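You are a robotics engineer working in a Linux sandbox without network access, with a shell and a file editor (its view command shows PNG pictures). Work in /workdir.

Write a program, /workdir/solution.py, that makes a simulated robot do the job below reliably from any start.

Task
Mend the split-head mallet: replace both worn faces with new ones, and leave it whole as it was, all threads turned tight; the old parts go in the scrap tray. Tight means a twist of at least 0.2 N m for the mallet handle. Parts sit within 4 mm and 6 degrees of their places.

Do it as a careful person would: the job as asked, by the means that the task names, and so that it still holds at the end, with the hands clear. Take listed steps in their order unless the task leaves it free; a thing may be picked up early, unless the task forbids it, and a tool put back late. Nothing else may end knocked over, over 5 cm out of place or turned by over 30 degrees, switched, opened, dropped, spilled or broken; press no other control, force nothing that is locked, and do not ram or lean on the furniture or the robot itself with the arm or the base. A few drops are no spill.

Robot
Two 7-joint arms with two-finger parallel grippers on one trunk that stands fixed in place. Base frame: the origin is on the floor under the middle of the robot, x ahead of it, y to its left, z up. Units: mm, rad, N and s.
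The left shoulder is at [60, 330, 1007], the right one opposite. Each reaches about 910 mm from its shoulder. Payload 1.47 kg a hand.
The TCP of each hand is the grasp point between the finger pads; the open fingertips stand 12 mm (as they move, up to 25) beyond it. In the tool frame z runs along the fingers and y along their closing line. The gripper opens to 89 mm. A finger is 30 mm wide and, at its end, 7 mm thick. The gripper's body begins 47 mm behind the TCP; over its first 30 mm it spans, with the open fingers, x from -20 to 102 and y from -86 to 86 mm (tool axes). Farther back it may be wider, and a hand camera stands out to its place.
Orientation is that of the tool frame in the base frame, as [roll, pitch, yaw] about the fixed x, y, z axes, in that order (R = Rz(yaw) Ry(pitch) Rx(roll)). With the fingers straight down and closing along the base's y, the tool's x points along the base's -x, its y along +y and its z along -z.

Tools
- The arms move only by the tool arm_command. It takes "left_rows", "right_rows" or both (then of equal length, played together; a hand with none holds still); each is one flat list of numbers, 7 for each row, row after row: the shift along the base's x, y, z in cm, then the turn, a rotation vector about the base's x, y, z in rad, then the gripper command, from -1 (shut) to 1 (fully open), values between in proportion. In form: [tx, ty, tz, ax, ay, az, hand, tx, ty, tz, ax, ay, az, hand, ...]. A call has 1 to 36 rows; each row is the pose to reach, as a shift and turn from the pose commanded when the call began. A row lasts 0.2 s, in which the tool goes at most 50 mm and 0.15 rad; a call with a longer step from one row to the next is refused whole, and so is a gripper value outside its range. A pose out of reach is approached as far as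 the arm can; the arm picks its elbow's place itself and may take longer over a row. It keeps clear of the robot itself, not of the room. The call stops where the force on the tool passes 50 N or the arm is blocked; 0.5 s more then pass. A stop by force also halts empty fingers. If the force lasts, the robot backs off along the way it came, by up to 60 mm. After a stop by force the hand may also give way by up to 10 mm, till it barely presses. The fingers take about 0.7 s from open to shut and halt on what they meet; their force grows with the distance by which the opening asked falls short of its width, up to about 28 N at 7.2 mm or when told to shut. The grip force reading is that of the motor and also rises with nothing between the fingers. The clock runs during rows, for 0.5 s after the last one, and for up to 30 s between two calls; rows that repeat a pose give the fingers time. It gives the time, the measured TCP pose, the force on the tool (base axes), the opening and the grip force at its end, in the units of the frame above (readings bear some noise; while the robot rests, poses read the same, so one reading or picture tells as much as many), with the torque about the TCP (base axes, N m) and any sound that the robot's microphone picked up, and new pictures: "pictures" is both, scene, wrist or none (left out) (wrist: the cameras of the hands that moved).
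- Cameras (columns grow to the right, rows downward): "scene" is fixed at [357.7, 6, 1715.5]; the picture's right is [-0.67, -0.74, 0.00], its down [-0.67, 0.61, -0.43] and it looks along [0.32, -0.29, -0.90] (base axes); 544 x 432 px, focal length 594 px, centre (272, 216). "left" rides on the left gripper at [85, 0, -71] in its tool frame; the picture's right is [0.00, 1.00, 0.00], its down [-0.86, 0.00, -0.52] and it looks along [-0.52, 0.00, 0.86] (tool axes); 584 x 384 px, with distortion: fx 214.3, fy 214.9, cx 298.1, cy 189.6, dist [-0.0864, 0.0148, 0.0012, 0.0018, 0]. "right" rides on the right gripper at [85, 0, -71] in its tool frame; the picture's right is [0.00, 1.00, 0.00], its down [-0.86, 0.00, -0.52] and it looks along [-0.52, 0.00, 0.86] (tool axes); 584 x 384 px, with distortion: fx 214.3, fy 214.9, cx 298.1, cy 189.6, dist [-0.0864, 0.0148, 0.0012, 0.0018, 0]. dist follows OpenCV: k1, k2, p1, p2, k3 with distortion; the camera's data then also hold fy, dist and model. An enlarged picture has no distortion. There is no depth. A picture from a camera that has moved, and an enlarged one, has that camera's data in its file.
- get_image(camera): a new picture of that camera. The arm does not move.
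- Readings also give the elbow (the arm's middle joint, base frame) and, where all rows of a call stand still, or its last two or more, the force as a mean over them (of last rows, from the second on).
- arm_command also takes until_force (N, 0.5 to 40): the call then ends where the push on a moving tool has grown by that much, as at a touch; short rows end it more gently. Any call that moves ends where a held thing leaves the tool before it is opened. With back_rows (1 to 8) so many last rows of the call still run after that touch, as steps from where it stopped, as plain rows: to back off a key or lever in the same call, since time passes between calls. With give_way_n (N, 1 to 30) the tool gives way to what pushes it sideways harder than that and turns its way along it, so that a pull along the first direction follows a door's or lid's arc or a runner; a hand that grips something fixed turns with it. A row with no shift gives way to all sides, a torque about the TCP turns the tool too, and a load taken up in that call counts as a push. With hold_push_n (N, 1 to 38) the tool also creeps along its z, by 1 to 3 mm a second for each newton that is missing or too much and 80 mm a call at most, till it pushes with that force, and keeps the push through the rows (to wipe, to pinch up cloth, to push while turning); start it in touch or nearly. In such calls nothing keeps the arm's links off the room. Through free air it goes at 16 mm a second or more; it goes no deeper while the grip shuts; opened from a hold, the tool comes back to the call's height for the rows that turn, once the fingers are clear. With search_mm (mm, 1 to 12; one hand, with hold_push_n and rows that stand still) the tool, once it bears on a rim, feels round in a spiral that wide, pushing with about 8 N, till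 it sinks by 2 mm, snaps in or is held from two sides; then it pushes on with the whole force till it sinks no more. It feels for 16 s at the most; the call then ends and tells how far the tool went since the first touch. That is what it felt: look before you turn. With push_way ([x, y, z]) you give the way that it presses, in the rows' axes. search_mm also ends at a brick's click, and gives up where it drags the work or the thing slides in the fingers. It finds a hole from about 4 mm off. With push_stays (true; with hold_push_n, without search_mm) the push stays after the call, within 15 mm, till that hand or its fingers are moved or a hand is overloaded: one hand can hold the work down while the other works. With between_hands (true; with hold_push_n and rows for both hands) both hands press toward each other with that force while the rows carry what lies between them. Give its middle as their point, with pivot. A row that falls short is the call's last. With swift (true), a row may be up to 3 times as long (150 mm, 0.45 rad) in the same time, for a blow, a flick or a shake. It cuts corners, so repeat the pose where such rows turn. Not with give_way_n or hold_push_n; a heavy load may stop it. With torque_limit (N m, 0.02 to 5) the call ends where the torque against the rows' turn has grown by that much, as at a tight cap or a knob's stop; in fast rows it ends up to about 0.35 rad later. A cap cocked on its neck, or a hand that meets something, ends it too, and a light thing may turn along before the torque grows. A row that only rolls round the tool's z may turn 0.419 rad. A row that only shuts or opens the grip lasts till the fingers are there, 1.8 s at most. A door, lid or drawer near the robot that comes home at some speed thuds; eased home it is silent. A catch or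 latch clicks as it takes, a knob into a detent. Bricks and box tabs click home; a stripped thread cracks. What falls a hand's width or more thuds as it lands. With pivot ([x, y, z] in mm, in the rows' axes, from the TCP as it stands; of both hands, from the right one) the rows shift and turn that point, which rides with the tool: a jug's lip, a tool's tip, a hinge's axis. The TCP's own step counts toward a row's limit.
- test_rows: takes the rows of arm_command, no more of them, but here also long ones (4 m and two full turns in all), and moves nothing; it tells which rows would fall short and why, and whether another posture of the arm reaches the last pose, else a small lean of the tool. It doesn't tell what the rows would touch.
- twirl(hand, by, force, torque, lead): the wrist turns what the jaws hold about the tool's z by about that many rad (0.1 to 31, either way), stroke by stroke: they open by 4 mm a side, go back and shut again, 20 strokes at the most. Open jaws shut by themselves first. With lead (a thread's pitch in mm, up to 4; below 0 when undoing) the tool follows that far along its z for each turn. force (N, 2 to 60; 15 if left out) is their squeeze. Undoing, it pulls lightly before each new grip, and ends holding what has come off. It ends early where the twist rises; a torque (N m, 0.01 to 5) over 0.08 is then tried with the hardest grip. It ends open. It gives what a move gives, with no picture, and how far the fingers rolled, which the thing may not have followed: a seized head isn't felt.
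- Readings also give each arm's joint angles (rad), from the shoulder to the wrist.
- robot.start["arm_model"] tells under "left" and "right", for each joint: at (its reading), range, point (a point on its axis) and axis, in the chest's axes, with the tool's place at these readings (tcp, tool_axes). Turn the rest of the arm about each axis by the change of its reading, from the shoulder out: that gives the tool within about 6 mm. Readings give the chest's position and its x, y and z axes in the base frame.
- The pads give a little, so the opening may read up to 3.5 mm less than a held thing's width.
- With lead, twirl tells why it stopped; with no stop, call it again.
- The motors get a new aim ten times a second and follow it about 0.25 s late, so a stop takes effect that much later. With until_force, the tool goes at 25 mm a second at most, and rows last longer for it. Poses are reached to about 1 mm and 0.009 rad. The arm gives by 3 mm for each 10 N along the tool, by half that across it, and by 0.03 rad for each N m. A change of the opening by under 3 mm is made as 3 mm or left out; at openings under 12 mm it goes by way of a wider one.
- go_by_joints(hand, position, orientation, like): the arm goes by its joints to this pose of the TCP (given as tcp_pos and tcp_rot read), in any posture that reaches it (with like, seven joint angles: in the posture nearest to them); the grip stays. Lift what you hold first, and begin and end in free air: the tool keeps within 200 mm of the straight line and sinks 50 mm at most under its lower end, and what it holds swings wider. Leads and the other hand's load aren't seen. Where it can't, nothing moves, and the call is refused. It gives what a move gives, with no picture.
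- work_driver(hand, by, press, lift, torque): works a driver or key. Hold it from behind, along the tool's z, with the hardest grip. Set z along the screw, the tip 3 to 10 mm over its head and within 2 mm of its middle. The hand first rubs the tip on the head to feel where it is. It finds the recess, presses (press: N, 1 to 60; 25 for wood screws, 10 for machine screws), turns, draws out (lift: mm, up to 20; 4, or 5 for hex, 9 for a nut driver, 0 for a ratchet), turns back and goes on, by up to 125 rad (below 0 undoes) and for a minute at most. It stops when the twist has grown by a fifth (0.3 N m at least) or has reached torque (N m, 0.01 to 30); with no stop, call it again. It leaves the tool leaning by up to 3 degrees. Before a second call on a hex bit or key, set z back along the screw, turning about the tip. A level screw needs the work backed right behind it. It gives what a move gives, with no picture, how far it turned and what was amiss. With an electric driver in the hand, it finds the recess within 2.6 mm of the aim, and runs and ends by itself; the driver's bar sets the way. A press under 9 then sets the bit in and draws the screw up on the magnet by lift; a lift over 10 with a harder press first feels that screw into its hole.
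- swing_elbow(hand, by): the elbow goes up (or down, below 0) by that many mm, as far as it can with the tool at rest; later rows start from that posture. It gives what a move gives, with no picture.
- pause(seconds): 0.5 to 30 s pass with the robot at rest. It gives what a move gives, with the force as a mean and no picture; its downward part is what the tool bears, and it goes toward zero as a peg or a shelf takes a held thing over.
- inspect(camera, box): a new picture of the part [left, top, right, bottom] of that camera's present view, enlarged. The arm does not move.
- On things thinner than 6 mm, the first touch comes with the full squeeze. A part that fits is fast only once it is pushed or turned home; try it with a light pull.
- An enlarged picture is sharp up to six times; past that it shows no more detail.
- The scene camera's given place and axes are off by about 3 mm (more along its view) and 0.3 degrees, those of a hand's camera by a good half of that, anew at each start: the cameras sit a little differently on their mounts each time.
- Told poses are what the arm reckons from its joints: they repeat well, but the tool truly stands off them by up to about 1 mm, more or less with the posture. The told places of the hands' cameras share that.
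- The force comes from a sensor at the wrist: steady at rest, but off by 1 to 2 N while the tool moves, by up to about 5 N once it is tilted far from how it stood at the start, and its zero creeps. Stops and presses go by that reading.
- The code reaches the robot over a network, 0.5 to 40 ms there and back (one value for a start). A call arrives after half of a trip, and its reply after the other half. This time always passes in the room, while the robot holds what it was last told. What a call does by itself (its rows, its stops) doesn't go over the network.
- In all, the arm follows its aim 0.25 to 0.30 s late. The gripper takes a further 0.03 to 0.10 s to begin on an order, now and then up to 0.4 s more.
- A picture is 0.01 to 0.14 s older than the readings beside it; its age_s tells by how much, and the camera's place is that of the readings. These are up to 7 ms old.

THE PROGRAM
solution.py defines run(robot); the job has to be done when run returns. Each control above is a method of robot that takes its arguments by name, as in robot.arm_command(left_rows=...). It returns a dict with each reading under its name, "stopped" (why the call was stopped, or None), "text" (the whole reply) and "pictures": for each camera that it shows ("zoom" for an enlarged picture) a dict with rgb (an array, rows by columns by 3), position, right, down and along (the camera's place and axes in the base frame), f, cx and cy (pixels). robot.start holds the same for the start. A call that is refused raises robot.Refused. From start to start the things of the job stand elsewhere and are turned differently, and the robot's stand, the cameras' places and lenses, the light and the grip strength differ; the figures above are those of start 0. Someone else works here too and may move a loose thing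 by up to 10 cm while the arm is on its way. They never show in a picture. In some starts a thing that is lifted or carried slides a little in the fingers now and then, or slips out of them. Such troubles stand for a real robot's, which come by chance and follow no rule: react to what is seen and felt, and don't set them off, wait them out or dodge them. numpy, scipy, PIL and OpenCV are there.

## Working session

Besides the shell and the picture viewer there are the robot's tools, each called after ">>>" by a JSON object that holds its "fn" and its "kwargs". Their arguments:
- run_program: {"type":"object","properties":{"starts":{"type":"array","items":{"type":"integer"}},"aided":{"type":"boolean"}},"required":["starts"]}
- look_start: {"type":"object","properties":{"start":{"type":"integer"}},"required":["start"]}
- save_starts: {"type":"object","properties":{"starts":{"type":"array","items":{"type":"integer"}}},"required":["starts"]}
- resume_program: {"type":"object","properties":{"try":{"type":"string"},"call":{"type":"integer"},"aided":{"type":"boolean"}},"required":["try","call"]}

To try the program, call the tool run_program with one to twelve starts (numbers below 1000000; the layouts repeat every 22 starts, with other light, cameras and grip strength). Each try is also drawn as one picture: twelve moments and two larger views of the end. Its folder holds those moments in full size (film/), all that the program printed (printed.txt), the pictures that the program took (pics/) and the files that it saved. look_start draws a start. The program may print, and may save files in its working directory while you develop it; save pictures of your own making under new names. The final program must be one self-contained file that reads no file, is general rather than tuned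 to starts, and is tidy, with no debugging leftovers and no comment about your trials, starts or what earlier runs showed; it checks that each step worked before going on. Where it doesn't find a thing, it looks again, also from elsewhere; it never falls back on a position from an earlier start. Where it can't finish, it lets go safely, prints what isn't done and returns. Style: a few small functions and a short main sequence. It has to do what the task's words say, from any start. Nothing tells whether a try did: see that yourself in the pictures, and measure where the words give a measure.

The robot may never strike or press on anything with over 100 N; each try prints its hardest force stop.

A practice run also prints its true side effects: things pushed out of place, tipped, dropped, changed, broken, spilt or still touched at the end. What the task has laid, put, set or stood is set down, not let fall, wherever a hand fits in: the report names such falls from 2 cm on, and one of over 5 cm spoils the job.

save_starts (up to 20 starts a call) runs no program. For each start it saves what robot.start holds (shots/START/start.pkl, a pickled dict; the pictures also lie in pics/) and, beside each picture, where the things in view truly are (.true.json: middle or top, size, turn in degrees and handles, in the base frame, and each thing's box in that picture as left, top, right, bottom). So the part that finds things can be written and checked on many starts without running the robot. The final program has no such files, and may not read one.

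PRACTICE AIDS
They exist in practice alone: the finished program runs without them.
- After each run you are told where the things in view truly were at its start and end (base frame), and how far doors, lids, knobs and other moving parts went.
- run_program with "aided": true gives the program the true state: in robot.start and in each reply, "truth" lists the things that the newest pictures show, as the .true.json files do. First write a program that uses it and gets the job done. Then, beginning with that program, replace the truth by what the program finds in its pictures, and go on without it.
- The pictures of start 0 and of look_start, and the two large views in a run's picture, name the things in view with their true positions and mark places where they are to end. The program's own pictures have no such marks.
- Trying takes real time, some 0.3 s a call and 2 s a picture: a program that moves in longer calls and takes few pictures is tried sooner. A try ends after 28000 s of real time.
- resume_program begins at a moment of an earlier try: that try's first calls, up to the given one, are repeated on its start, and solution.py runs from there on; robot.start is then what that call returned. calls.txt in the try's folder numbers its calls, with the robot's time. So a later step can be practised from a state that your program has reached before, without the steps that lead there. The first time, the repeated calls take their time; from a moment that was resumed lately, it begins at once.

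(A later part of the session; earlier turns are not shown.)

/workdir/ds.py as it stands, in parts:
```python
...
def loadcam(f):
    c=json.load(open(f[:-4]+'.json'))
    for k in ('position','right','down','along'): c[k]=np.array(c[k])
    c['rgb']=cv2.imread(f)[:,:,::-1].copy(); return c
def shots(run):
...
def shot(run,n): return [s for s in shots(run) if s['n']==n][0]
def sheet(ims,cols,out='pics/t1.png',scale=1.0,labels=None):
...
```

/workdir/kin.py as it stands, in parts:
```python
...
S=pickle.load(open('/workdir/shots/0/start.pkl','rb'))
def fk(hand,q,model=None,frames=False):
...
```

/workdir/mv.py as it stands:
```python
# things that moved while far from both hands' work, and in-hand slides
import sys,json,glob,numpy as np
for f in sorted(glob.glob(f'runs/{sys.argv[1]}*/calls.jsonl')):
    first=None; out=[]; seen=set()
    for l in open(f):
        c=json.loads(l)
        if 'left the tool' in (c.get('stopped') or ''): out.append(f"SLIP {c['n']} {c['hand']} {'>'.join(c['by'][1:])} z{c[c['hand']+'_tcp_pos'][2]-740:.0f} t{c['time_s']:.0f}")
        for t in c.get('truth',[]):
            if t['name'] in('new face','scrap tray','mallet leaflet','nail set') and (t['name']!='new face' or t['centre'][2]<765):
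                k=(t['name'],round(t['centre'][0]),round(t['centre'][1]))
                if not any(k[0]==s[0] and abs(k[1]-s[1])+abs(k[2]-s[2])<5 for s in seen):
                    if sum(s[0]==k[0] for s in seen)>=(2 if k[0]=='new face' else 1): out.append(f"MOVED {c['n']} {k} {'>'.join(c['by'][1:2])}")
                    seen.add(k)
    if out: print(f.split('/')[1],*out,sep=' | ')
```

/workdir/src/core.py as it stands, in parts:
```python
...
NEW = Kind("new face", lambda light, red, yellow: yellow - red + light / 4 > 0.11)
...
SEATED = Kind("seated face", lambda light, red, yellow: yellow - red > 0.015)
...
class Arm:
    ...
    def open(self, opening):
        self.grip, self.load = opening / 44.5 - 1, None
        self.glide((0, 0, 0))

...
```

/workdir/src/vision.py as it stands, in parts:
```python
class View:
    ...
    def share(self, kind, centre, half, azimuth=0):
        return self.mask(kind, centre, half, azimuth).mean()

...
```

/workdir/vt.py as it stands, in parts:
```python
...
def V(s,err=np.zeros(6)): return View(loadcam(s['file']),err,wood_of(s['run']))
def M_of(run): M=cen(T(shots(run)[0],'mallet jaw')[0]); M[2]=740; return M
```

>>> {"fn": "run_program", "kwargs": {"starts": [88,89,90,94,96,97], "aided": true}}

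```text
start 88: the program ran to its end; ended at 893 s after 489 calls; force stops 0; side effects: sm handle is still touched; picture: runs/024_start88/film.png
truly, at the start (base frame, mm): new face middle [646.0, -349.0, 757.0], turned 94.0 degrees; new face middle [729.0, -348.0, 757.0], turned -165.0 degrees; mallet jaw middle [705.0, -230.0, 793.0], turned -90.0 degrees; mallet handle middle [705.0, -230.0, 917.0], turned -90.0 degrees; worn face middle [705.0, -195.0, 776.0], turned -177.0 degrees; worn face middle [705.0, -265.0, 776.0], turned -165.0 degrees; scrap top [671.0, -41.0, 744.0], turned -63.0 degrees
truly, at the end (base frame, mm): new face middle [705.0, -194.0, 776.0], turned 180.0 degrees; new face middle [704.0, -266.0, 776.0], turned -180.0 degrees; mallet jaw middle [705.0, -231.0, 793.0], turned -90.0 degrees; mallet handle middle [590.0, 204.0, 926.0], turned -16.0 degrees; worn face middle [687.0, -72.0, 763.0], turned 27.0 degrees; worn face middle [665.0, -30.0, 763.0], turned 26.0 degrees; scrap top [671.0, -41.0, 744.0], turned -63.0 degrees; nail set middle [684.0, 116.0, 756.0], turned -90.0 degrees; green curved claw hammer middle [690.0, 214.0, 751.0], turned -90.0 degrees; mallet crown middle [704.0, -230.0, 787.0], turned -90.0 degrees; yellow tack hammer middle [678.0, 348.0, 748.0], turned -90.0 degrees; hammer peg middle [622.0, 461.0, 782.0], turned -90.0 degrees; hammer peg middle [664.0, 461.0, 782.0], turned -90.0 degrees; mallet leaflet middle [839.0, -193.0, 890.0], turned -89.0 degrees; scrap tray middle [671.0, -41.0, 753.0], turned -63.0 degrees; hammer peg middle [706.0, 461.0, 782.0], turned -90.0 degrees
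FAILED the jaw does not lie on both faces

start 89: the program ran to its end; ended at 982 s after 473 calls; force stops 0; side effects: none; picture: runs/024_start89/film.png
truly, at the start (base frame, mm): new face middle [643.0, -323.0, 757.0], turned -84.0 degrees; new face middle [745.0, -448.0, 757.0], turned -139.0 degrees; mallet jaw middle [705.0, -180.0, 793.0], turned -90.0 degrees; mallet handle middle [705.0, -180.0, 917.0], turned -90.0 degrees; worn face middle [705.0, -145.0, 776.0], turned -177.0 degrees; worn face middle [705.0, -215.0, 776.0], turned -165.0 degrees; scrap top [657.0, 3.0, 744.0], turned -55.0 degrees; scrap tray middle [657.0, 3.0, 753.0], turned -55.0 degrees; nail set middle [684.0, 166.0, 756.0], turned -90.0 degrees; mallet crown middle [705.0, -180.0, 787.0], turned -90.0 degrees
truly, at the end (base frame, mm): new face middle [705.0, -144.0, 775.0], turned -1.0 degrees; new face middle [705.0, -216.0, 775.0], turned 179.0 degrees; mallet jaw middle [705.0, -181.0, 792.0], turned -91.0 degrees; mallet handle middle [705.0, -180.0, 916.0], turned -57.0 degrees; worn face middle [676.0, -26.0, 763.0], turned 35.0 degrees; worn face middle [651.0, 14.0, 763.0], turned 34.0 degrees; scrap top [657.0, 3.0, 744.0], turned -55.0 degrees; mallet crown middle [705.0, -180.0, 787.0], turned -91.0 degrees; mallet leaflet middle [846.0, -180.0, 890.0], turned -90.0 degrees; scrap tray middle [657.0, 3.0, 753.0], turned -55.0 degrees; nail set middle [684.0, 166.0, 756.0], turned -90.0 degrees; green curved claw hammer middle [690.0, 264.0, 751.0], turned -90.0 degrees; hammer peg middle [622.0, 511.0, 782.0], turned -90.0 degrees; yellow tack hammer middle [678.0, 398.0, 748.0], turned -90.0 degrees; hammer peg middle [664.0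, 511.0, 782.0], turned -90.0 degrees; hammer peg middle [706.0, 511.0, 782.0], turned -90.0 degrees

start 90: the program ran to its end; ended at 860 s after 477 calls; force stops 0; side effects: sm handle is still touched; picture: runs/024_start90/film.png
truly, at the start (base frame, mm): new face middle [622.0, -335.0, 757.0], turned 52.0 degrees; new face middle [742.0, -412.0, 757.0], turned -75.0 degrees; mallet jaw middle [705.0, -230.0, 793.0], turned -90.0 degrees; mallet handle middle [705.0, -230.0, 917.0], turned -90.0 degrees; worn face middle [705.0, -195.0, 776.0], turned -177.0 degrees; worn face middle [705.0, -265.0, 776.0], turned -165.0 degrees; scrap top [678.0, -79.0, 744.0], turned -95.0 degrees
truly, at the end (base frame, mm): new face middle [705.0, -194.0, 776.0], turned -180.0 degrees; new face middle [705.0, -265.0, 776.0], turned 180.0 degrees; mallet jaw middle [705.0, -229.0, 793.0], turned -90.0 degrees; mallet handle middle [590.0, 207.0, 926.0], turned -15.0 degrees; worn face middle [676.0, -112.0, 763.0], turned -4.0 degrees; worn face middle [681.0, -63.0, 763.0], turned -5.0 degrees; scrap top [678.0, -79.0, 744.0], turned -95.0 degrees; nail set middle [684.0, 116.0, 756.0], turned -90.0 degrees; green curved claw hammer middle [690.0, 214.0, 751.0], turned -90.0 degrees; mallet crown middle [705.0, -230.0, 787.0], turned -90.0 degrees; yellow tack hammer middle [678.0, 348.0, 748.0], turned -90.0 degrees; mallet leaflet middle [831.0, -252.0, 890.0], turned -90.0 degrees; hammer peg middle [622.0, 461.0, 782.0], turned -90.0 degrees; hammer peg middle [664.0, 461.0, 782.0], turned -90.0 degrees; hammer peg middle [706.0, 461.0, 782.0], turned -90.0 degrees; hammer peg middle [748.0, 461.0, 782.0], turned -90.0 degrees
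FAILED the jaw does not lie on both faces

start 94: the program ran to its end; ended at 307 s after 154 calls; force stops 0; side effects: sm handle is still touched; picture: runs/024_start94/film.png
truly, at the start (base frame, mm): new face middle [840.0, -441.0, 757.0], turned 21.0 degrees; new face middle [595.0, -314.0, 757.0], turned 12.0 degrees; mallet jaw middle [705.0, -130.0, 793.0], turned -90.0 degrees; mallet handle middle [705.0, -130.0, 917.0], turned -90.0 degrees; worn face middle [705.0, -95.0, 776.0], turned -177.0 degrees; worn face middle [705.0, -165.0, 776.0], turned -165.0 degrees; scrap top [620.0, 31.0, 744.0], turned 76.0 degrees; scrap tray middle [620.0, 31.0, 753.0], turned 76.0 degrees
truly, at the end (base frame, mm): new face middle [840.0, -441.0, 757.0], turned 21.0 degrees; new face middle [595.0, -314.0, 757.0], turned 12.0 degrees; mallet jaw middle [631.0, -130.0, 759.0], turned -84.0 degrees; mallet handle middle [590.0, 307.0, 934.0], turned -15.0 degrees; worn face middle [705.0, -94.0, 776.0], turned -179.0 degrees; worn face middle [706.0, -165.0, 776.0], turned 1.0 degrees; scrap top [620.0, 31.0, 744.0], turned 76.0 degrees; nail set middle [684.0, 216.0, 756.0], turned -90.0 degrees; green curved claw hammer middle [690.0, 314.0, 751.0], turned -90.0 degrees; mallet crown middle [705.0, -130.0, 787.0], turned -89.0 degrees; yellow tack hammer middle [678.0, 448.0, 748.0], turned -90.0 degrees; hammer peg middle [622.0, 561.0, 782.0], turned -90.0 degrees; hammer peg middle [664.0, 561.0, 782.0], turned -90.0 degrees; mallet leaflet middle [824.0, -63.0, 890.0], turned -88.0 degrees; hammer peg middle [706.0, 561.0, 782.0], turned -90.0 degrees; scrap tray middle [620.0, 31.0, 753.0], turned 76.0 degrees
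FAILED the jaw does not lie boss up

start 96: the program ran to its end; ended at 694 s after 281 calls; force stops 0; side effects: none; picture: runs/024_start96/film.png
truly, at the start (base frame, mm): new face middle [819.0, -444.0, 757.0], turned 74.0 degrees; new face middle [635.0, -255.0, 757.0], turned 111.0 degrees; mallet jaw middle [705.0, -130.0, 793.0], turned -90.0 degrees; mallet handle middle [705.0, -130.0, 917.0], turned -90.0 degrees; worn face middle [705.0, -95.0, 776.0], turned -177.0 degrees; worn face middle [705.0, -165.0, 776.0], turned -165.0 degrees; scrap top [635.0, 68.0, 744.0], turned -110.0 degrees
truly, at the end (base frame, mm): new face middle [705.0, -165.0, 775.0], turned 0.0 degrees; new face middle [706.0, -95.0, 775.0], turned 179.0 degrees; mallet jaw middle [705.0, -130.0, 792.0], turned -90.0 degrees; mallet handle middle [705.0, -130.0, 916.0], turned -37.0 degrees; worn face middle [625.0, 38.0, 763.0], turned -19.0 degrees; worn face middle [647.0, 89.0, 763.0], turned -18.0 degrees; scrap top [635.0, 68.0, 744.0], turned -110.0 degrees; mallet crown middle [705.0, -130.0, 787.0], turned -91.0 degrees; mallet leaflet middle [845.0, -160.0, 890.0], turned -90.0 degrees; nail set middle [684.0, 216.0, 756.0], turned -90.0 degrees; scrap tray middle [635.0, 68.0, 753.0], turned -110.0 degrees; green curved claw hammer middle [690.0, 314.0, 751.0], turned -90.0 degrees; yellow tack hammer middle [678.0, 448.0, 748.0], turned -90.0 degrees; hammer peg middle [622.0, 561.0, 782.0], turned -90.0 degrees; hammer peg middle [664.0, 561.0, 782.0], turned -90.0 degrees; hammer peg middle [706.0, 561.0, 782.0], turned -90.0 degrees

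start 97: the program ran to its end; ended at 378 s after 161 calls; force stops 0; side effects: sm face1 is still touched; sm handle is still touched; picture: runs/024_start97/film.png
truly, at the start (base frame, mm): new face middle [725.0, -551.0, 757.0], turned -36.0 degrees; new face middle [675.0, -412.0, 757.0], turned -24.0 degrees; mallet jaw middle [705.0, -230.0, 793.0], turned -90.0 degrees; mallet handle middle [705.0, -230.0, 917.0], turned -90.0 degrees; worn face middle [705.0, -195.0, 776.0], turned -177.0 degrees; worn face middle [705.0, -265.0, 776.0], turned -165.0 degrees; scrap top [628.0, -18.0, 744.0], turned -116.0 degrees
truly, at the end (base frame, mm): new face middle [625.0, -519.0, 926.0], turned -37.0 degrees; new face middle [705.0, -195.0, 776.0], turned 0.0 degrees; mallet jaw middle [581.0, -229.0, 760.0], turned -88.0 degrees; mallet handle middle [589.0, 208.0, 934.0], turned -15.0 degrees; worn face middle [614.0, -47.0, 763.0], turned -26.0 degrees; worn face middle [635.0, -1.0, 763.0], turned -25.0 degrees; scrap top [628.0, -18.0, 744.0], turned -116.0 degrees; nail set middle [684.0, 116.0, 756.0], turned -90.0 degrees; green curved claw hammer middle [690.0, 214.0, 751.0], turned -90.0 degrees; yellow tack hammer middle [678.0, 348.0, 748.0], turned -90.0 degrees; scrap tray middle [628.0, -18.0, 753.0], turned -116.0 degrees; hammer peg middle [622.0, 461.0, 782.0], turned -90.0 degrees; hammer peg middle [664.0, 461.0, 782.0], turned -90.0 degrees; hammer peg middle [706.0, 461.0, 782.0], turned -90.0 degrees; hammer peg middle [748.0, 461.0, 782.0], turned -90.0 degrees; hammer peg middle [622.0, 509.0, 782.0], turned -90.0 degrees
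                                      ^^^^^^^^^^^^^^^^^^^^^^^^^^^^^^^^^^^^^^^
  File "solution.py", line 872, in call
    r = getattr(s.r, name)(**kw); s.n += 1
           ~~~~~~~~~~~~^^
Refused: it found no way there; nothing moved
```

```bash
cd /workdir && for s in 88 90; do echo == $s; grep '^#' runs/024_start$s/log.txt | cut -c1-150 | head -50; done
```

```text
== 88
# mallet [ 703.74 -232.79  738.2 ] -0.05 4
# M [ 704.1  -231.97  738.7 ] -0.04 [-1.24 -1.28 -1.26 -0.    0.   -0.  ] 24
# off? -0.0 [-0.5 -0.3 -1.3]
# stud [ 0.19 -0.01  0.  ] 0.94 drift [-0.06  0.2   0.  ] M [ 704.08 -231.9   738.37] -0.05
# down [-0.28 -0.11 -0.67]
# in tray 0.0
# stud [-0.09 -0.09  0.  ] 0.89 drift [-0.03  0.14  0.  ] M [ 704.08 -231.88  738.36] -0.05
# down [ 0.43  0.2  -0.86]
# in tray 0.17
# stud [ 0.15 -0.11  0.  ] 0.87 drift [0.03 0.12 0.  ] M [ 704.08 -231.87  738.4 ] -0.04
# down [-0.16  0.19 -1.09]
# in tray 0.34
# stud [ 0.09 -0.21  0.  ] 0.86 drift [0.14 0.04 0.  ] M [ 704.08 -231.87  738.46] -0.05
# seated? 1 -5.21 22.12 0.21 5
# seated? -1 5.69 -30.07 0.21 0
# new [ -58.9  -117.05   26.  ] [ -59.42 -118.02   34.  ] 0.81 1
# approach -364 -175 92 16 16.19
# face [ 644.9  -349.8   772.46] 0.78
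# face [ 645.42 -349.64  772.46] 0.7
# seat [0.17 0.17 2.06]
# stud [-0.04 -0.32  0.  ] 0.89 drift [0.   0.01 0.  ] M [ 704.08 -231.87  738.47] -0.05
# seated? 1 -0.25 38.19 0.73 90
# seated? -1 5.43 -30.61 0.22 0
# new [  25.1  -115.98   26.  ] [  24.05 -117.35   34.  ] 0.76 0
# approach -364 -175 92 12 20.05
# face [ 728.55 -349.01  772.47] 0.73
# face [ 728.95 -349.05  772.47] 0.63
# seat [ 0.58  1.16 -0.35]
# stud [-0.14  0.15  0.  ] 0.91 drift [ 0.03 -0.11  0.  ] M [ 704.08 -231.87  738.47] -0.05
# seated? 1 -0.3 38.91 0.73 90
# seated? -1 0.11 -38.78 0.76 90
# stud [-0.12  0.1   0.  ] 0.91 drift [-0.05 -0.05  0.  ] M [ 704.08 -231.87  738.46] -0.05
# jaw [-124.79   -0.11   24.  ] 92.16 [-124.08   -0.31   35.  ] 0.92
# jaw down [ 0.35 -0.08 -0.4 ]
# stud [-0.25  0.03  0.  ] 0.94 drift [-0.06  0.06  0.  ] M [ 704.08 -231.87  738.45] -0.04
# ends True 1.0 0.0
# ends True 1.0 0.69
# RETRY the jaw does not lie on both faces
# stud [-0.2   0.09  0.  ] 0.94 drift [ 0.02 -0.19  0.  ] M [ 704.08 -231.88  738.45] -0.05
# down [ 0.92  0.38 -0.95]
# in tray 0.34
# stud [-0.3   0.09  0.  ] 0.9 drift [0.19 0.11 0.  ] M [ 704.08 -231.88  738.48] -0.05
# seated? 1 0.25 39.04 0.73 90
# seated? -1 -0.75 -38.53 0.75 90
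# stud [-0.33  0.09  0.  ] 0.9 drift [0.2  0.09 0.  ] M [ 704.08 -231.88  738.51] -0.04
# jaw [-123.29    0.02   24.  ] 88.67 [-122.75   -0.06   35.  ] 0.92
# jaw down [ 0.06 -0.14 -0.3 ]
# stud [-0.18 -0.03  0.  ] 0.94 drift [0.24 0.06 0.  ] M [ 704.08 -231.88  738.54] -0.05
# ends True 0.99 0.0
# ends True 1.0 0.76
== 90
# mallet [ 704.42 -229.6   741.65] 0.06 4
# M [ 704.42 -229.31  739.3 ] 0.13 [-1.77 -0.49  1.71 -0.    0.   -0.  ] 24
# off? -0.0 [ 0.2 -0.4 -1.2]
# stud [ 0.34 -0.15  0.  ] 0.94 drift [0.03 0.07 0.  ] M [ 704.42 -229.29  739.53] 0.11
# down [-0.42 -0.16  0.47]
# in tray 0.0
# stud [ 0.14 -0.02  0.  ] 0.9 drift [ 0.27 -0.07  0.  ] M [ 704.43 -229.31  739.81] 0.11
# down [0.09 0.48 1.83]
# in tray 0.17
# stud [ 0.11 -0.12  0.  ] 0.87 drift [0.07 0.04 0.  ] M [ 704.43 -229.31  739.86] 0.11
# down [ 0.2  -0.02  1.25]
# in tray 0.35
# stud [ 0.05 -0.23  0.  ] 0.86 drift [-0.01  0.07  0.  ] M [ 704.43 -229.3   739.86] 0.1
# seated? 1 -5.45 47.03 0.32 175
# seated? -1 5.76 -34.58 0.22 0
# new [ -83.19 -103.85   26.  ] [ -83.73 -104.94   34.  ] 0.83 1
# approach -364 -243 80 24 16.52
# face [ 621.54 -334.41  773.86] 0.81
# face [ 621.08 -334.4   773.86] 0.78
# seat [-0.62 -0.79  0.86]
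# stud [ 0.08 -0.31  0.  ] 0.89 drift [0.01 0.08 0.  ] M [ 704.43 -229.29  739.87] 0.1
# seated? 1 -0.62 37.71 0.76 90
# seated? -1 5.79 -34.69 0.22 0
# new [  37.69 -182.06   26.  ] [  36.59 -182.57   34.  ] 0.8 0
# approach -364 -243 80 12 38.96
# face [ 741.42 -411.72  773.87] 0.84
# face [ 741.35 -411.61  773.87] 0.8
# seat [ 0.06 -0.31  1.05]
# stud [0.06 0.33 0.  ] 0.91 drift [-0.  -0.2  0. ] M [ 704.43 -229.3   739.86] 0.1
# seated? 1 -0.35 38.45 0.77 90
# seated? -1 0.15 -38.01 0.76 90
# stud [0.15 0.34 0.  ] 0.91 drift [-0.02 -0.11  0.  ] M [ 704.43 -229.31  739.85] 0.1
# jaw [-125.01   -0.04   24.  ] 91.19 [-123.98   -0.32   35.  ] 0.92
# jaw down [-0.08 -0.01 -0.1 ]
# stud [0.08 0.22 0.  ] 0.94 drift [0.06 0.13 0.  ] M [ 704.43 -229.3   739.87] 0.1
# ends True 1.0 0.0
# ends True 1.0 0.84
# RETRY the jaw does not lie on both faces
# stud [0.12 0.26 0.  ] 0.94 drift [-0.01 -0.08  0.  ] M [ 704.43 -229.31  739.86] 0.1
# down [0.37 0.32 0.04]
# in tray 0.35
# stud [0.17 0.36 0.  ] 0.91 drift [-0.06  0.3   0.  ] M [ 704.43 -229.3   739.86] 0.1
# seated? 1 -0.25 38.91 0.77 90
# seated? -1 0.18 -37.66 0.75 90
# stud [0.12 0.35 0.  ] 0.91 drift [-0.    0.24  0.  ] M [ 704.43 -229.3   739.87] 0.1
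# jaw [-123.5    0.    24. ] 90.0 [-123.14   -0.16   35.  ] 0.92
# jaw down [ 0.15  0.27 -0.4 ]
# stud [0.11 0.33 0.  ] 0.94 drift [-0.02 -0.03  0.  ] M [ 704.43 -229.3   739.87] 0.1
# ends True 1.0 0.03
# ends True 1.0 0.78
```

```bash
cd /workdir && for s in 94 97; do echo == $s; grep '^#' runs/024_start$s/log.txt | cut -c1-150 | head -30; done; python mv.py 024
```

```text
== 94
# mallet [ 704.77 -132.76  740.84] -0.02 3
# M [ 705.89 -130.66  738.99] -0.01 [-0.25 -1.49  0.47 -0.   -0.    0.  ] 23
# off? -0.0 [-0.1 -0.3 -1.7]
# stud [0.2  0.07 0.  ] 0.94 drift [-0.01 -0.19  0.  ] M [ 705.89 -130.71  738.4 ] 0.02
# RETRY the right hand has lost its part
# stud [0.18 0.03 0.  ] 0.9 drift [ 0.29 -0.02  0.  ] M [ 705.91 -130.73  738.74] -0.01
# jaw [-75.86   1.2   24.  ] 86.7 [-81.44  -6.8   35.  ] 0.23
# RETRY the jaw does not lie boss up
# stud [0.24 0.13 0.  ] 0.9 drift [ 0.04 -0.09  0.  ] M [ 705.91 -130.74  738.75] -0.01
# jaw [-75.35   1.25  24.  ] 87.8 [-81.21  -6.65  35.  ] 0.23
# RETRY the jaw does not lie boss up
# stud [0.23 0.06 0.  ] 0.9 drift [-0.07  0.08  0.  ] M [ 705.91 -130.74  738.73] -0.02
# jaw [-75.69   0.91  24.  ] 87.71 [-81.33  -7.03  35.  ] 0.25
# RETRY the jaw does not lie boss up
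# stud [0.19 0.12 0.  ] 0.9 drift [ 0.17 -0.14  0.  ] M [ 705.92 -130.75  738.77] -0.03
# jaw [-75.85   1.3   24.  ] 86.12 [-81.25  -6.99  35.  ] 0.23
# RETRY the jaw does not lie boss up
# stud [0.21 0.07 0.  ] 0.9 drift [-0.05 -0.09  0.  ] M [ 705.92 -130.76  738.74] -0.03
# jaw [-75.4    1.33  24.  ] 86.7 [-80.65  -6.81  35.  ] 0.23
# RETRY the jaw does not lie boss up
# stud [0.27 0.09 0.  ] 0.9 drift [ 0.07 -0.04  0.  ] M [ 705.92 -130.76  738.75] -0.03
# jaw [-75.72   1.82  24.  ] 86.76 [-80.88  -6.65  35.  ] 0.23
# RETRY the jaw does not lie boss up
# FAILED the jaw does not lie boss up
== 97
# mallet [ 702.26 -229.23  738.81] -0.16 4
# M [ 704.6  -229.88  739.22] -0.12 [-0.01 -1.87 -0.72  0.    0.   -0.  ] 24
# off? -1.47 [-0.1  0.  -1.5]
# stud [ 0.25 -0.11  0.  ] 0.94 drift [0.04 0.07 0.  ] M [ 704.6  -229.87  739.48] -0.13
# down [-0.1   0.09 -0.58]
# in tray 0.0
# stud [ 0.01 -0.06  0.  ] 0.89 drift [-0.08  0.05  0.  ] M [ 704.59 -229.86  739.4 ] -0.13
# down [ 0.64 -0.16  1.71]
# in tray 0.17
# stud [ 0.02 -0.19  0.  ] 0.87 drift [ 0.11 -0.1   0.  ] M [ 704.6  -229.87  739.46] -0.13
# down [-0.68  0.57  1.86]
# in tray 0.34
# stud [-0.42 -0.14  0.  ] 0.85 drift [-0.01  0.17  0.  ] M [ 704.59 -229.85  739.47] -0.13
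# seated? 1 -5.68 22.52 0.21 5
# seated? -1 -5.79 -22.47 0.22 175
# new [ -29.57 -181.07   26.  ] [ -29.85 -181.55   34.  ] 0.74 1
# approach -364 -213 95 12 62.77
# face [ 674.44 -411.45  773.47] 0.76
# face [ 674.98 -411.17  773.47] 0.66
# seat [ 0.35 -0.84  1.45]
# stud [-0.36 -0.23  0.  ] 0.89 drift [-0.04 -0.09  0.  ] M [ 704.59 -229.86  739.46] -0.13
# seated? 1 0.02 37.96 0.72 90
# seated? -1 -5.8 -22.64 0.23 175
# new [  21.73 -321.95   26.  ] [  19.62 -320.36   34.  ] 0.79 0
# approach -364 -213 95 -30 10.64
# face [ 723.63 -550.42  773.46] 0.84
# face [ 723.8  -550.38  773.46] 0.69
# Traceback (most recent call last):
024_start94 | SLIP 53 right renew_head>park_jaw>set_down>travel>move>glide z139 t214
```

```bash
cd /workdir && cat ds.py | head -60; cat vt.py; grep -n "ends" -B4 runs/024_start88/log.txt | head -8 | cut -c1-150; ls runs/024_start88/pics | head -40 | tr '\n' ' '
```

```text
import json, glob, numpy as np, cv2, os
from scipy.spatial.transform import Rotation
def loadcam(f):
    c=json.load(open(f[:-4]+'.json'))
    for k in ('position','right','down','along'): c[k]=np.array(c[k])
    c['rgb']=cv2.imread(f)[:,:,::-1].copy(); return c
def shots(run):
    fs=sorted((f for f in glob.glob(f'runs/{run}/pics/*.png') if not os.path.basename(f).startswith('000')),key=lambda f:int(os.path.basename(f).split('_')[0]))
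    out=[]; last={}
    if not glob.glob(f'runs/{run}/pics/000*'): fs=fs[1:]
    for l in open(f'runs/{run}/calls.jsonl'):
        r=json.loads(l)
        if r['call'] in ('get_image','inspect'):
            if len(out)>=len(fs): break
            h=r['hand']
            out.append(dict(n=r['n'],by='>'.join(r['by']),file=fs[len(out)],truth=r.get('truth',[]),hand=h,run=run,pos=np.array(last[h+'_tcp_pos']),rot=Rotation.from_euler('xyz',last[h+'_tcp_rot']).as_matrix(),opening=last[h+'_opening'],last=last))
        else: last=r
    return out
def shot(run,n): return [s for s in shots(run) if s['n']==n][0]
def sheet(ims,cols,out='pics/t1.png',scale=1.0,labels=None):
    ims=[np.ascontiguousarray(i) for i in ims]
    ims=[cv2.resize(i,None,fx=scale,fy=scale,interpolation=cv2.INTER_AREA if scale<1 else cv2.INTER_CUBIC) for i in ims]
    h=max(i.shape[0] for i in ims); w=max(i.shape[1] for i in ims); rows=(len(ims)+cols-1)//cols
    o=np.zeros((rows*h,cols*w,3),np.uint8)
    for k,i in enumerate(ims):
        if i.ndim==2: i=np.dstack([i]*3)
        i=np.ascontiguousarray(i.astype(np.uint8))
        if labels: cv2.putText(i,str(labels[k]),(3,13),0,0.42,(255,255,0),1)
        o[k//cols*h:k//cols*h+i.shape[0],k%cols*w:k%cols*w+i.shape[1]]=i
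    cv2.imwrite(out,o[:,:,::-1])
def view(runs,ns,cols=None,scale=0.75,out='pics/t1.png',gamma=1.0):
    L=[(r,n) for r in runs for n in ns]
    sheet([(255*(loadcam(shot(r,n)['file'])['rgb']/255.)**gamma).astype(np.uint8) for r,n in L],cols or len(ns),out,scale,[f'{r} {n}' for r,n in L])
R12=[f'012_start{s}' for s in (6,9,20,3)]
exec(open('src/core.py').read()); exec(open('src/vision.py').read())
from ds import *
np.set_printoptions(precision=2,suppress=True,linewidth=200)
def T(s,n): return [t for t in s['truth'] if t['name']==n]
def cen(t): return np.array(t.get('centre',t.get('top')),float)
def wood_of(run): return np.median(View(loadcam(shots(run)[0]['file'])).tints(WORKSPACE,(110,220)),axis=(1,2))
def V(s,err=np.zeros(6)): return View(loadcam(s['file']),err,wood_of(s['run']))
def M_of(run): M=cen(T(shots(run)[0],'mallet jaw')[0]); M[2]=740; return M
228-194 444s r run>renew_head>fit_jaw>find_stud>look_down>travel>move [639.4, -241.5, 882.2] az9 F [-0.1, -0.1, 0.2] o 44.3 q [-0.1, 0.3, 0.2, 2.0, -0
229-195 445s r run>renew_head>fit_jaw>find_stud>look_down>look>rest [639.6, -241.0, 882.5] az9 F [-0.2, -0.1, 0.0] o 44.3 q [-0.1, 0.3, 0.2, 2.0, -0.1
230-196 inspect r find_stud>look_down>look new face[704, -266, 776]/180/90 jaw[704, -230, 793]/-91/0 handle[588, 205, 932]/-16/10 crown[704, -230, 787
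231-# stud [-0.25  0.03  0.  ] 0.94 drift [-0.06  0.06  0.  ] M [ 704.08 -231.87  738.45] -0.04
232:# ends True 1.0 0.0
233:# ends True 1.0 0.69
--
289-242 518s r run>renew_head>fit_jaw>find_stud>look_down>travel>move [640.4, -241.7, 882.7] az8 F [-0.6, 0.0, -0.5] o 44.3 q [-0.1, 0.3, 0.2, 2.0, -0
000_left.json 000_left.png 000_right.json 000_right.png 000_scene.json 000_scene.png 005_right.json 005_right.png 007_zoom.json 007_zoom.png 012_zoom.json 012_zoom.png 017_zoom.json 017_zoom.png 021_zoom.json 021_zoom.png 025_zoom.json 025_zoom.png 028_zoom.json 028_zoom.png 053_right.json 053_right.png 056_zoom.json 056_zoom.png 073_right.json 073_right.png 076_zoom.json 076_zoom.png 080_zoom.json 080_zoom.png 090_zoom.json 090_zoom.png 100_zoom.json 100_zoom.png 103_zoom.json 103_zoom.png 116_zoom.json 116_zoom.png 126_zoom.json 126_zoom.png 
```

```bash
cd /workdir && sed -n 55,75p runs/024_start94/log.txt | cut -c1-250; tail -22 runs/024_start97/log.txt | cut -c1-200
```

```text
51 211s r run>renew_head>park_jaw>take_jaw>pluck>grasp [706.0, -130.4, 822.0] az-90 F [-0.5, -0.4, 2.4] o 28.0 q [0.4, 0.9, -0.2, 1.2, 0.2, 1.1, 1.8] 
52 212s r run>renew_head>park_jaw>take_jaw>pluck>move [706.0, -130.7, 878.3] az-90 F [-0.3, -0.3, -3.3] o 28.0 q [0.4, 0.8, -0.2, 1.1, 0.2, 1.2, 1.8] 
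53 214s r run>renew_head>park_jaw>set_down>travel>move [582.7, -131.4, 878.6] az-90 F [-0.2, -0.3, -0.1] o 0.0 q [0.6, 0.4, -0.2, 1.8, 0.1, 1.0, 1.9] ng left the tool; the commanded pose is now the measured one
# RETRY the right hand has lost its part
54 215s r run>renew_head [582.5, -131.2, 908.3] az-90 F [-0.5, -0.5, -0.4] o 0.0 q [0.6, 0.4, -0.2, 1.8, 0.1, 1.0, 1.9] 
55 218s r run>renew_head>ready>by_joints [610.5, -260.9, 938.0] az-0 F [-0.4, 0.1, -0.4] o 0.0 q [0.2, 0.2, -0.0, 1.9, -0.0, 0.8, 0.1] 
56 219s r run>renew_head>park_jaw>find_stud>look_down>travel>move [646.2, -149.1, 883.5] az17 F [0.1, -0.8, -0.2] o 0.0 q [0.3, 0.4, 0.1, 1.9, -0.0, 0.6, 0.0] 
57 220s r run>renew_head>park_jaw>find_stud>look_down>look>rest [645.9, -149.6, 883.2] az17 F [-0.4, -0.4, -0.6] o 0.0 q [0.3, 0.4, 0.1, 1.9, -0.0, 0.6, 0.0] 
58 inspect r find_stud>look_down>look jaw[631, -130, 759]/-84/109 handle[590, 306, 934]/-15/10 worn face[705, -94, 776]/-179/90
# stud [0.18 0.03 0.  ] 0.9 drift [ 0.29 -0.02  0.  ] M [ 705.91 -130.73  738.74] -0.01
59 221s r renew_head>park_jaw>take_jaw>find>look_down>travel>move [523.8, -153.7, 883.5] az21 F [-0.3, -0.4, -0.3] o 0.0 q [0.3, 0.1, 0.1, 2.3, -0.0, 0.5, 0.0] 
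60 222s r run>renew_head>park_jaw>take_jaw>find>look_down>look>rest [524.0, -153.6, 883.3] az21 F [-0.4, -0.5, -0.2] o 0.0 q [0.3, 0.1, 0.1, 2.3, -0.0, 0.5, 0.0] 
61 inspect r find>look_down>look
62 224s r renew_head>park_jaw>take_jaw>find>spots>lookout>travel>move [591.6, -70.1, 1008.9] az-0 F [0.0, -0.1, -0.6] o 0.0 q [0.4, 0.1, 0.1, 1.9, -0.3, 0.8, 0.7] 
63 225s r renew_head>park_jaw>take_jaw>find>spots>lookout>look>rest [591.3, -70.3, 1008.8] az-0 F [-0.1, -0.1, -0.4] o 0.0 q [0.4, 0.1, 0.1, 1.9, -0.3, 0.8, 0.7] 
64 get_image r spots>lookout>look
65 227s r renew_head>park_jaw>take_jaw>find>look_down>travel>move [571.1, -151.2, 883.5] az19 F [-0.4, -0.1, -0.2] o 0.0 q [0.2, 0.2, 0.1, 2.2, -0.0, 0.5, 0.0] 
66 228s r run>renew_head>park_jaw>take_jaw>find>look_down>look>rest [571.2, -151.2, 883.5] az19 F [-0.1, -0.3, -0.4] o 0.0 q [0.2, 0.2, 0.1, 2.2, -0.0, 0.5, 0.0] 
67 inspect r find>look_down>look
68 229s r run>renew_head>park_jaw>take_jaw>look>rest [571.2, -151.2, 883.5] az19 F [-0.2, -0.2, -0.4] o 0.0 q [0.2, 0.2, 0.1, 2.2, -0.0, 0.5, 0.0] 
69 inspect r park_jaw>take_jaw>look
    seat_face(site, side, take_new_face(site, done))
                          ~~~~~~~~~~~~~^^^^^^^^^^^^
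  File "solution.py", line 673, in take_new_face
    ready(site)
    ~~~~~^^^^^^
  File "solution.py", line 763, in ready
    site.arm.by_joints(site.at(-95, -130, 200), aim(0, 10), WRIST_DOWN)
    ~~~~~~~~~~~~~~~~~~^^^^^^^^^^^^^^^^^^^^^^^^^^^^^^^^^^^^^^^^^^^^^^^^^
  File "solution.py", line 134, in by_joints
    self.read(self.robot.go_by_joints(hand=self.hand, position=pos.tolist(),
              ~~~~~~~~~~~~~~~~~~~~~~~^^^^^^^^^^^^^^^^^^^^^^^^^^^^^^^^^^^^^^^
                                      orientation=angles.tolist(), like=like))
                                      ^^^^^^^^^^^^^^^^^^^^^^^^^^^^^^^^^^^^^^^
  File "solution.py", line 872, in call
    r = getattr(s.r, name)(**kw); s.n += 1
           ~~~~~~~~~~~~^^
Refused: it found no way there; nothing moved
```

```bash
cd /workdir && python -c "
from ds import *
L=[('024_start88',196),('024_start94',58),('024_start94',67),('024_start94',69)]
sheet([loadcam(shot(r,n)['file'])['rgb'] for r,n in L],2,labels=L)
print(shot('024_start94',69)['truth'][:3])
"; grep -v '^#' runs/024_start97/log.txt | grep -n "take_standing" | tail -8 | cut -c1-200
```

```text
[{'name': 'new face', 'centre': [840.0, -441.0, 757.0], 'size': [38.0, 38.0, 34.0], 'yaw': 21.0, 'tilt': 0, 'foot_top_z': [740.0, 774.0]}, {'name': 'new face', 'centre': [595.0, -314.0, 757.0], 'size': [38.0, 38.0, 34.0], 'yaw': 12.0, 'tilt': 0, 'foot_top_z': [740.0, 774.0]}, {'name': 'mallet jaw', 'centre': [631.0, -130.0, 759.0], 'size': [76.0, 49.0, 33.0], 'yaw': -84.0, 'tilt': 109, 'foot_top_z': [730.0, 787.0]}]
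153:153 inspect r take_new_face>take_standing>look
154:154 370s r run>renew_head>renew_faces>take_new_face>take_standing>move [715.9, -542.3, 830.4] az-49 F [1.5, 1.3, -1.2] o 47.3 q [0.6, 1.2, -0.9, 1.8, 1.0, -0.3, 0.3] 
155:155 371s r run>renew_head>renew_faces>take_new_face>take_standing>look>rest [715.9, -541.9, 830.8] az-49 F [1.4, 1.4, -0.9] o 47.3 q [0.7, 1.2, -0.9, 1.8, 1.0, -0.3, 0.3] 
156:156 inspect r take_new_face>take_standing>look
157:157 373s r run>renew_head>renew_faces>take_new_face>take_standing>move [716.0, -542.0, 785.8] az-49 F [1.2, 1.1, -0.7] o 47.6 q [0.6, 1.3, -0.8, 1.8, 1.0, -0.3, 0.3] 
158:158 374s r run>renew_head>renew_faces>take_new_face>take_standing>grasp [715.6, -542.0, 785.7] az-49 F [1.2, 1.4, -1.0] o 37.1 q [0.6, 1.3, -0.8, 1.8, 1.0, -0.3, 0.3] 
159:159 376s r run>renew_head>renew_faces>take_new_face>take_standing>move [715.3, -542.0, 885.5] az-49 F [1.0, 1.4, -1.5] o 37.1 q [0.7, 1.1, -1.0, 1.9, 1.0, -0.2, 0.2] 
160:160 378s r run>renew_head>renew_faces>take_new_face>take_standing>move [616.7, -509.7, 955.1] az-49 F [1.1, 1.2, -1.0] o 37.1 q [1.1, 0.8, -1.2, 2.3, 1.0, -0.3, 0.1] 
```

View /workdir/pics/t1.png

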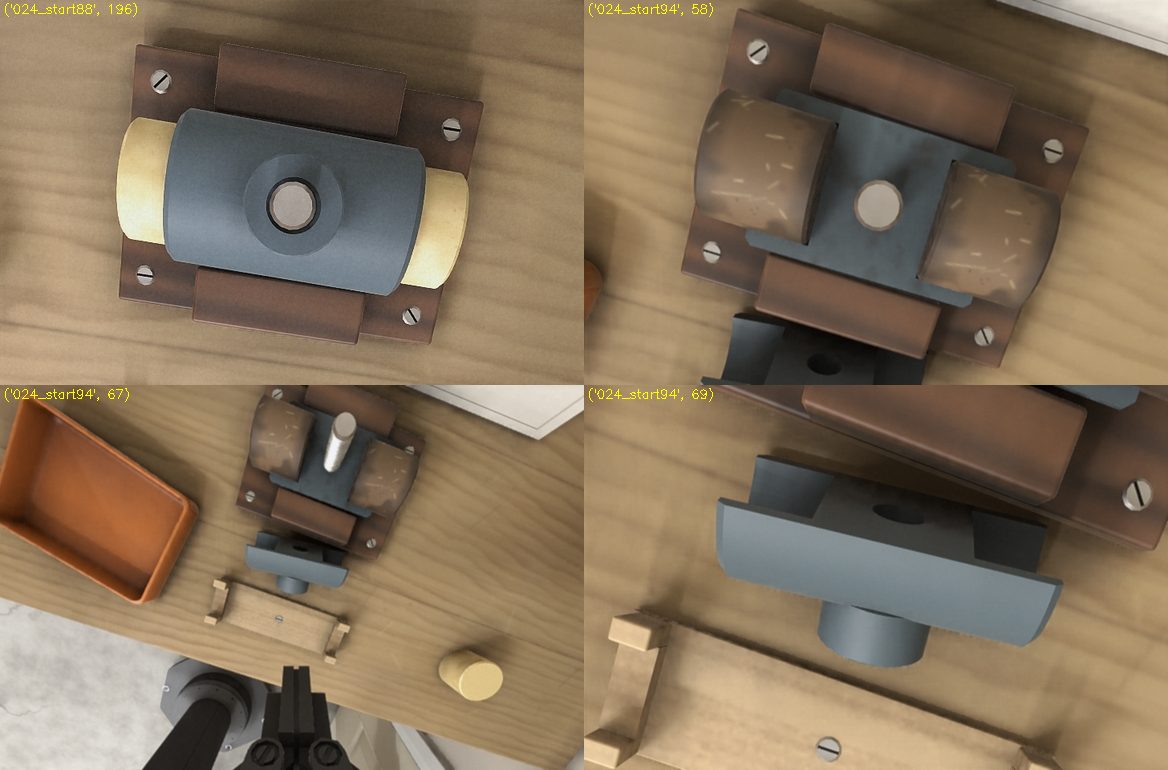

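```bash
cd /workdir && cat kin.py | head -60; grep -h "ready>by_joints" runs/02[14]*/log.txt | cut -c1-170 | sed 's/.*by_joints//' | head -12
```

```text
import numpy as np, pickle
from scipy.spatial.transform import Rotation as Rot
from scipy.optimize import least_squares
S=pickle.load(open('/workdir/shots/0/start.pkl','rb'))
def fk(hand,q,model=None,frames=False):
    m=(model or S['arm_model'])[hand]
    R=np.eye(3); t=np.zeros(3); pts=[]
    for a,p,ax,qi in zip(m['at'],m['point'],m['axis'],q):
        p=np.array(p); ax=np.array(ax); ax=ax/np.linalg.norm(ax)
        Ri=Rot.from_rotvec(ax*(qi-a)).as_matrix()
        pts.append(R@p+t+[0,0,1007])
        t=R@(p-Ri@p)+t; R=R@Ri
    pos=R@np.array(m['tcp'])+t+[0,0,1007]; Rt=R@np.array(m['tool_axes']).T
    return (pos,Rt,pts) if frames else (pos,Rt)
def ik(hand,pos,R,q0=None,w=1e-3):
    m=S['arm_model'][hand]; q0=np.array(m['at'] if q0 is None else q0); rg=np.array(m['range'])
    def f(q):
        p,Rt=fk(hand,q)
        return np.r_[p-pos,300*Rot.from_matrix(Rt@R.T).as_rotvec(),w*(q-q0)]
    r=least_squares(f,np.clip(q0,rg[:,0]+1e-3,rg[:,1]-1e-3),bounds=(rg[:,0],rg[:,1]))
    return r.x,np.linalg.norm(r.fun[:6])
DOWN=np.diag([-1.,1,-1])
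if __name__=='__main__':
    for y in (-230,-180,-130):
        for z in (980,1000,1010,1020,1030,1040,1060,1080):
            q,e=ik('right',np.array([705,y,z]),DOWN)
            print(y,z,np.round(q,2),round(e,1))
 [608.6, -361.8, 937.9] az-0 F [-0.6, 0.1, -0.5] o 37.3 q [-0.0, 0.2, -0.1, 2.0, 0.0, 0.8, -0.1] 
 [608.8, -362.2, 938.2] az-0 F [-0.2, -0.5, -0.5] o 37.5 q [-0.0, 0.2, -0.0, 2.0, 0.0, 0.8, -0.1] 
 [608.3, -362.3, 938.8] az-0 F [-0.1, -0.6, -0.6] o 44.3 q [-0.1, 0.2, -0.0, 2.0, 0.0, 0.8, -0.1] 
 [609.2, -361.2, 938.5] az0 F [-0.6, -0.1, -0.2] o 44.3 q [-0.0, 0.2, -0.0, 2.0, 0.0, 0.8, -0.1] 
 [609.0, -361.7, 938.6] az0 F [-0.8, -0.3, -0.2] o 44.3 q [-0.0, 0.2, -0.0, 2.0, 0.0, 0.8, -0.1] 
 [609.7, -362.9, 938.8] az-0 F [-0.8, 0.0, -0.2] o 44.3 q [-0.0, 0.2, -0.0, 2.0, 0.0, 0.8, -0.1] 
 [608.6, -362.2, 939.1] az-0 F [-0.5, -0.2, 0.3] o 44.3 q [-0.1, 0.2, -0.0, 2.0, 0.0, 0.8, -0.1] 
 [609.0, -360.5, 938.6] az0 F [-0.9, -0.2, 0.4] o 44.3 q [-0.0, 0.2, -0.0, 2.0, 0.0, 0.8, -0.1] 
 [608.9, -363.0, 938.4] az0 F [-0.8, -0.1, 0.2] o 44.3 q [-0.0, 0.2, -0.0, 2.0, 0.0, 0.8, -0.1] 
 [609.1, -308.6, 938.4] az0 F [-0.1, 0.1, -0.8] o 37.6 q [0.0, 0.2, 0.0, 2.0, -0.0, 0.8, 0.0] 
 [608.7, -308.5, 938.3] az0 F [0.0, 0.4, -0.8] o 37.6 q [0.0, 0.2, 0.0, 2.0, -0.0, 0.8, 0.0] 
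 [608.5, -308.6, 939.4] az-0 F [-0.2, 0.5, -0.5] o 44.5 q [0.0, 0.2, 0.0, 2.0, -0.0, 0.8, 0.1] 
```

```bash
cd /workdir && cat > t4.py <<'E'
from kin import *
np.set_printoptions(precision=2,suppress=True,linewidth=200)
import json
c=[json.loads(l) for l in open('runs/024_start97/calls.jsonl')][-1]
q0=np.array(c['right_joint angles']); print(q0)
for q1 in ([0,0.2,0,2,0,.8,0],[0.3,0.1,-0.3,1.9,0.2,.5,0]):
  q1=np.array(q1)
  for t in np.linspace(0,1,7):
    p,R,pts=fk('right',q0+t*(q1-q0),frames=True); print(round(t,2),p,R[:,2],pts[3])
print(S['arm_model']['right']['range'])
E
python t4.py; grep -h "take_standing>move" runs/021*/log.txt | grep -o "\[.*az.* q .*" | awk 'NR%4==0' | cut -c1-120 | head; grep -n "def ready" -A3 src_021/steps.py
```

```text
[ 1.07  0.81 -1.17  2.29  1.01 -0.29  0.09]
0.0 [ 616.66 -509.85  954.94] [ 0.6  -0.68 -0.42] [ 210.65 -153.1  1193.1 ]
0.17 [ 627.   -481.45  865.16] [ 0.53 -0.51 -0.68] [ 227.56 -190.22 1209.5 ]
0.33 [ 628.1  -435.49  812.61] [ 0.43 -0.31 -0.85] [ 233.89 -227.5  1225.81]
0.5 [ 625.94 -386.82  799.06] [ 0.33 -0.13 -0.93] [ 230.03 -262.42 1241.83]
0.67 [ 621.76 -348.71  817.89] [ 0.25 -0.01 -0.97] [ 216.92 -292.55 1257.2 ]
0.83 [ 614.36 -329.12  858.55] [ 0.18  0.04 -0.98] [ 196.09 -315.68 1271.38]
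1.0 [ 602.34 -330.04  911.31] [ 0.14  0.   -0.99] [ 169.67 -329.98 1283.76]
0.0 [ 616.66 -509.85  954.94] [ 0.6  -0.68 -0.42] [ 210.65 -153.1  1193.1 ]
0.17 [ 642.52 -476.88  904.32] [ 0.59 -0.52 -0.61] [ 218.53 -186.98 1214.46]
0.33 [ 664.67 -433.87  884.86] [ 0.58 -0.35 -0.74] [ 218.08 -220.84 1234.42]
0.5 [ 683.38 -390.31  897.25] [ 0.57 -0.18 -0.8 ] [ 209.37 -252.91 1252.7 ]
0.67 [ 696.5  -353.95  937.48] [ 0.57 -0.05 -0.82] [ 192.86 -281.45 1268.94]
0.83 [ 700.91 -329.21  998.57] [ 0.58  0.04 -0.81] [ 169.39 -304.79 1282.72]
1.0 [ 693.94 -316.97 1072.53] [ 0.61  0.07 -0.79] [ 140.21 -321.41 1293.56]
[[-3.05433, 3.05433], [-2.02458, 2.05949], [-3.05433, 3.05433], [-0.05236, 3.15905], [-3.05433, 3.05433], [-1.65806, 3.10669], [-3.05433, 3.05433]]
```

```bash
cd /workdir && cat > t5.py <<'E'
import json,glob
n=0
for f in sorted(glob.glob('runs/*/calls.jsonl')):
    C=[json.loads(l) for l in open(f)]; tg=None; k=0
    for c in C:
        if 'grasp' in c['by'] and 'time_s' in c: tg=c['time_s']; k+=1; z0=c[c['hand']+'_tcp_pos'][2]
        if 'left the tool' in (c.get('stopped') or ''):
            print(f.split('/')[1],c['n'],'grasp#',k,'dt',round(c['time_s']-(tg or 0),1),'z',round(c[c['hand']+'_tcp_pos'][2]-740),'>'.join(c['by'][1:]))
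E
python t5.py
cat > t6.py <<'E'
from vt import *
for r in ('024_start88','024_start89','024_start90','024_start96'):
    S=[s for s in shots(r) if 'fit_jaw>find_stud' in s['by']][:2]; M=M_of(r)
    for s in S:
        v=V(s); print(r,s['n'],[[round(float(v.share(k,M+(0,y*side,50),(10,3))),2) for y in (44,60)] for k in (NEW,SEATED) for side in (1,-1)])
E
python t6.py
```

```text
018_start44 51 grasp# 3 dt 3.6 z 136 park_jaw>move>glide
018_start55 62 grasp# 4 dt 1.4 z 101 scrap_face>move>glide
021_start62 145 grasp# 7 dt 2.1 z 146 take_new_face>move>glide
021_start64 63 grasp# 4 dt 4.3 z 144 scrap_face>tray_below>look_down>travel>move>glide
021_start75 118 grasp# 6 dt 4.7 z 230 take_new_face>by_joints
021_start76 63 grasp# 4 dt 1.4 z 102 scrap_face>move>glide
022_start80 50 grasp# 3 dt 4.1 z 103 park_jaw>move>glide
024_start94 53 grasp# 3 dt 3.3 z 139 renew_head>park_jaw>set_down>travel>move>glide
024_start88 176 [[1.0, 0.0], [1.0, 0.0], [1.0, 0.0], [1.0, 0.5]]
024_start88 196 [[1.0, 0.0], [0.79, 0.0], [1.0, 0.0], [0.91, 0.42]]
024_start89 176 [[1.0, 0.0], [1.0, 0.0], [1.0, 0.0], [1.0, 0.45]]
024_start89 196 [[1.0, 0.0], [1.0, 0.0], [1.0, 0.0], [1.0, 0.42]]
024_start90 175 [[1.0, 0.0], [1.0, 0.0], [1.0, 0.0], [1.0, 0.69]]
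024_start90 195 [[1.0, 0.0], [1.0, 0.0], [1.0, 0.0], [1.0, 0.73]]
024_start96 177 [[1.0, 0.0], [1.0, 0.0], [1.0, 0.03], [1.0, 0.26]]
024_start96 197 [[1.0, 0.0], [1.0, 0.0], [1.0, 0.08], [1.0, 0.33]]
```

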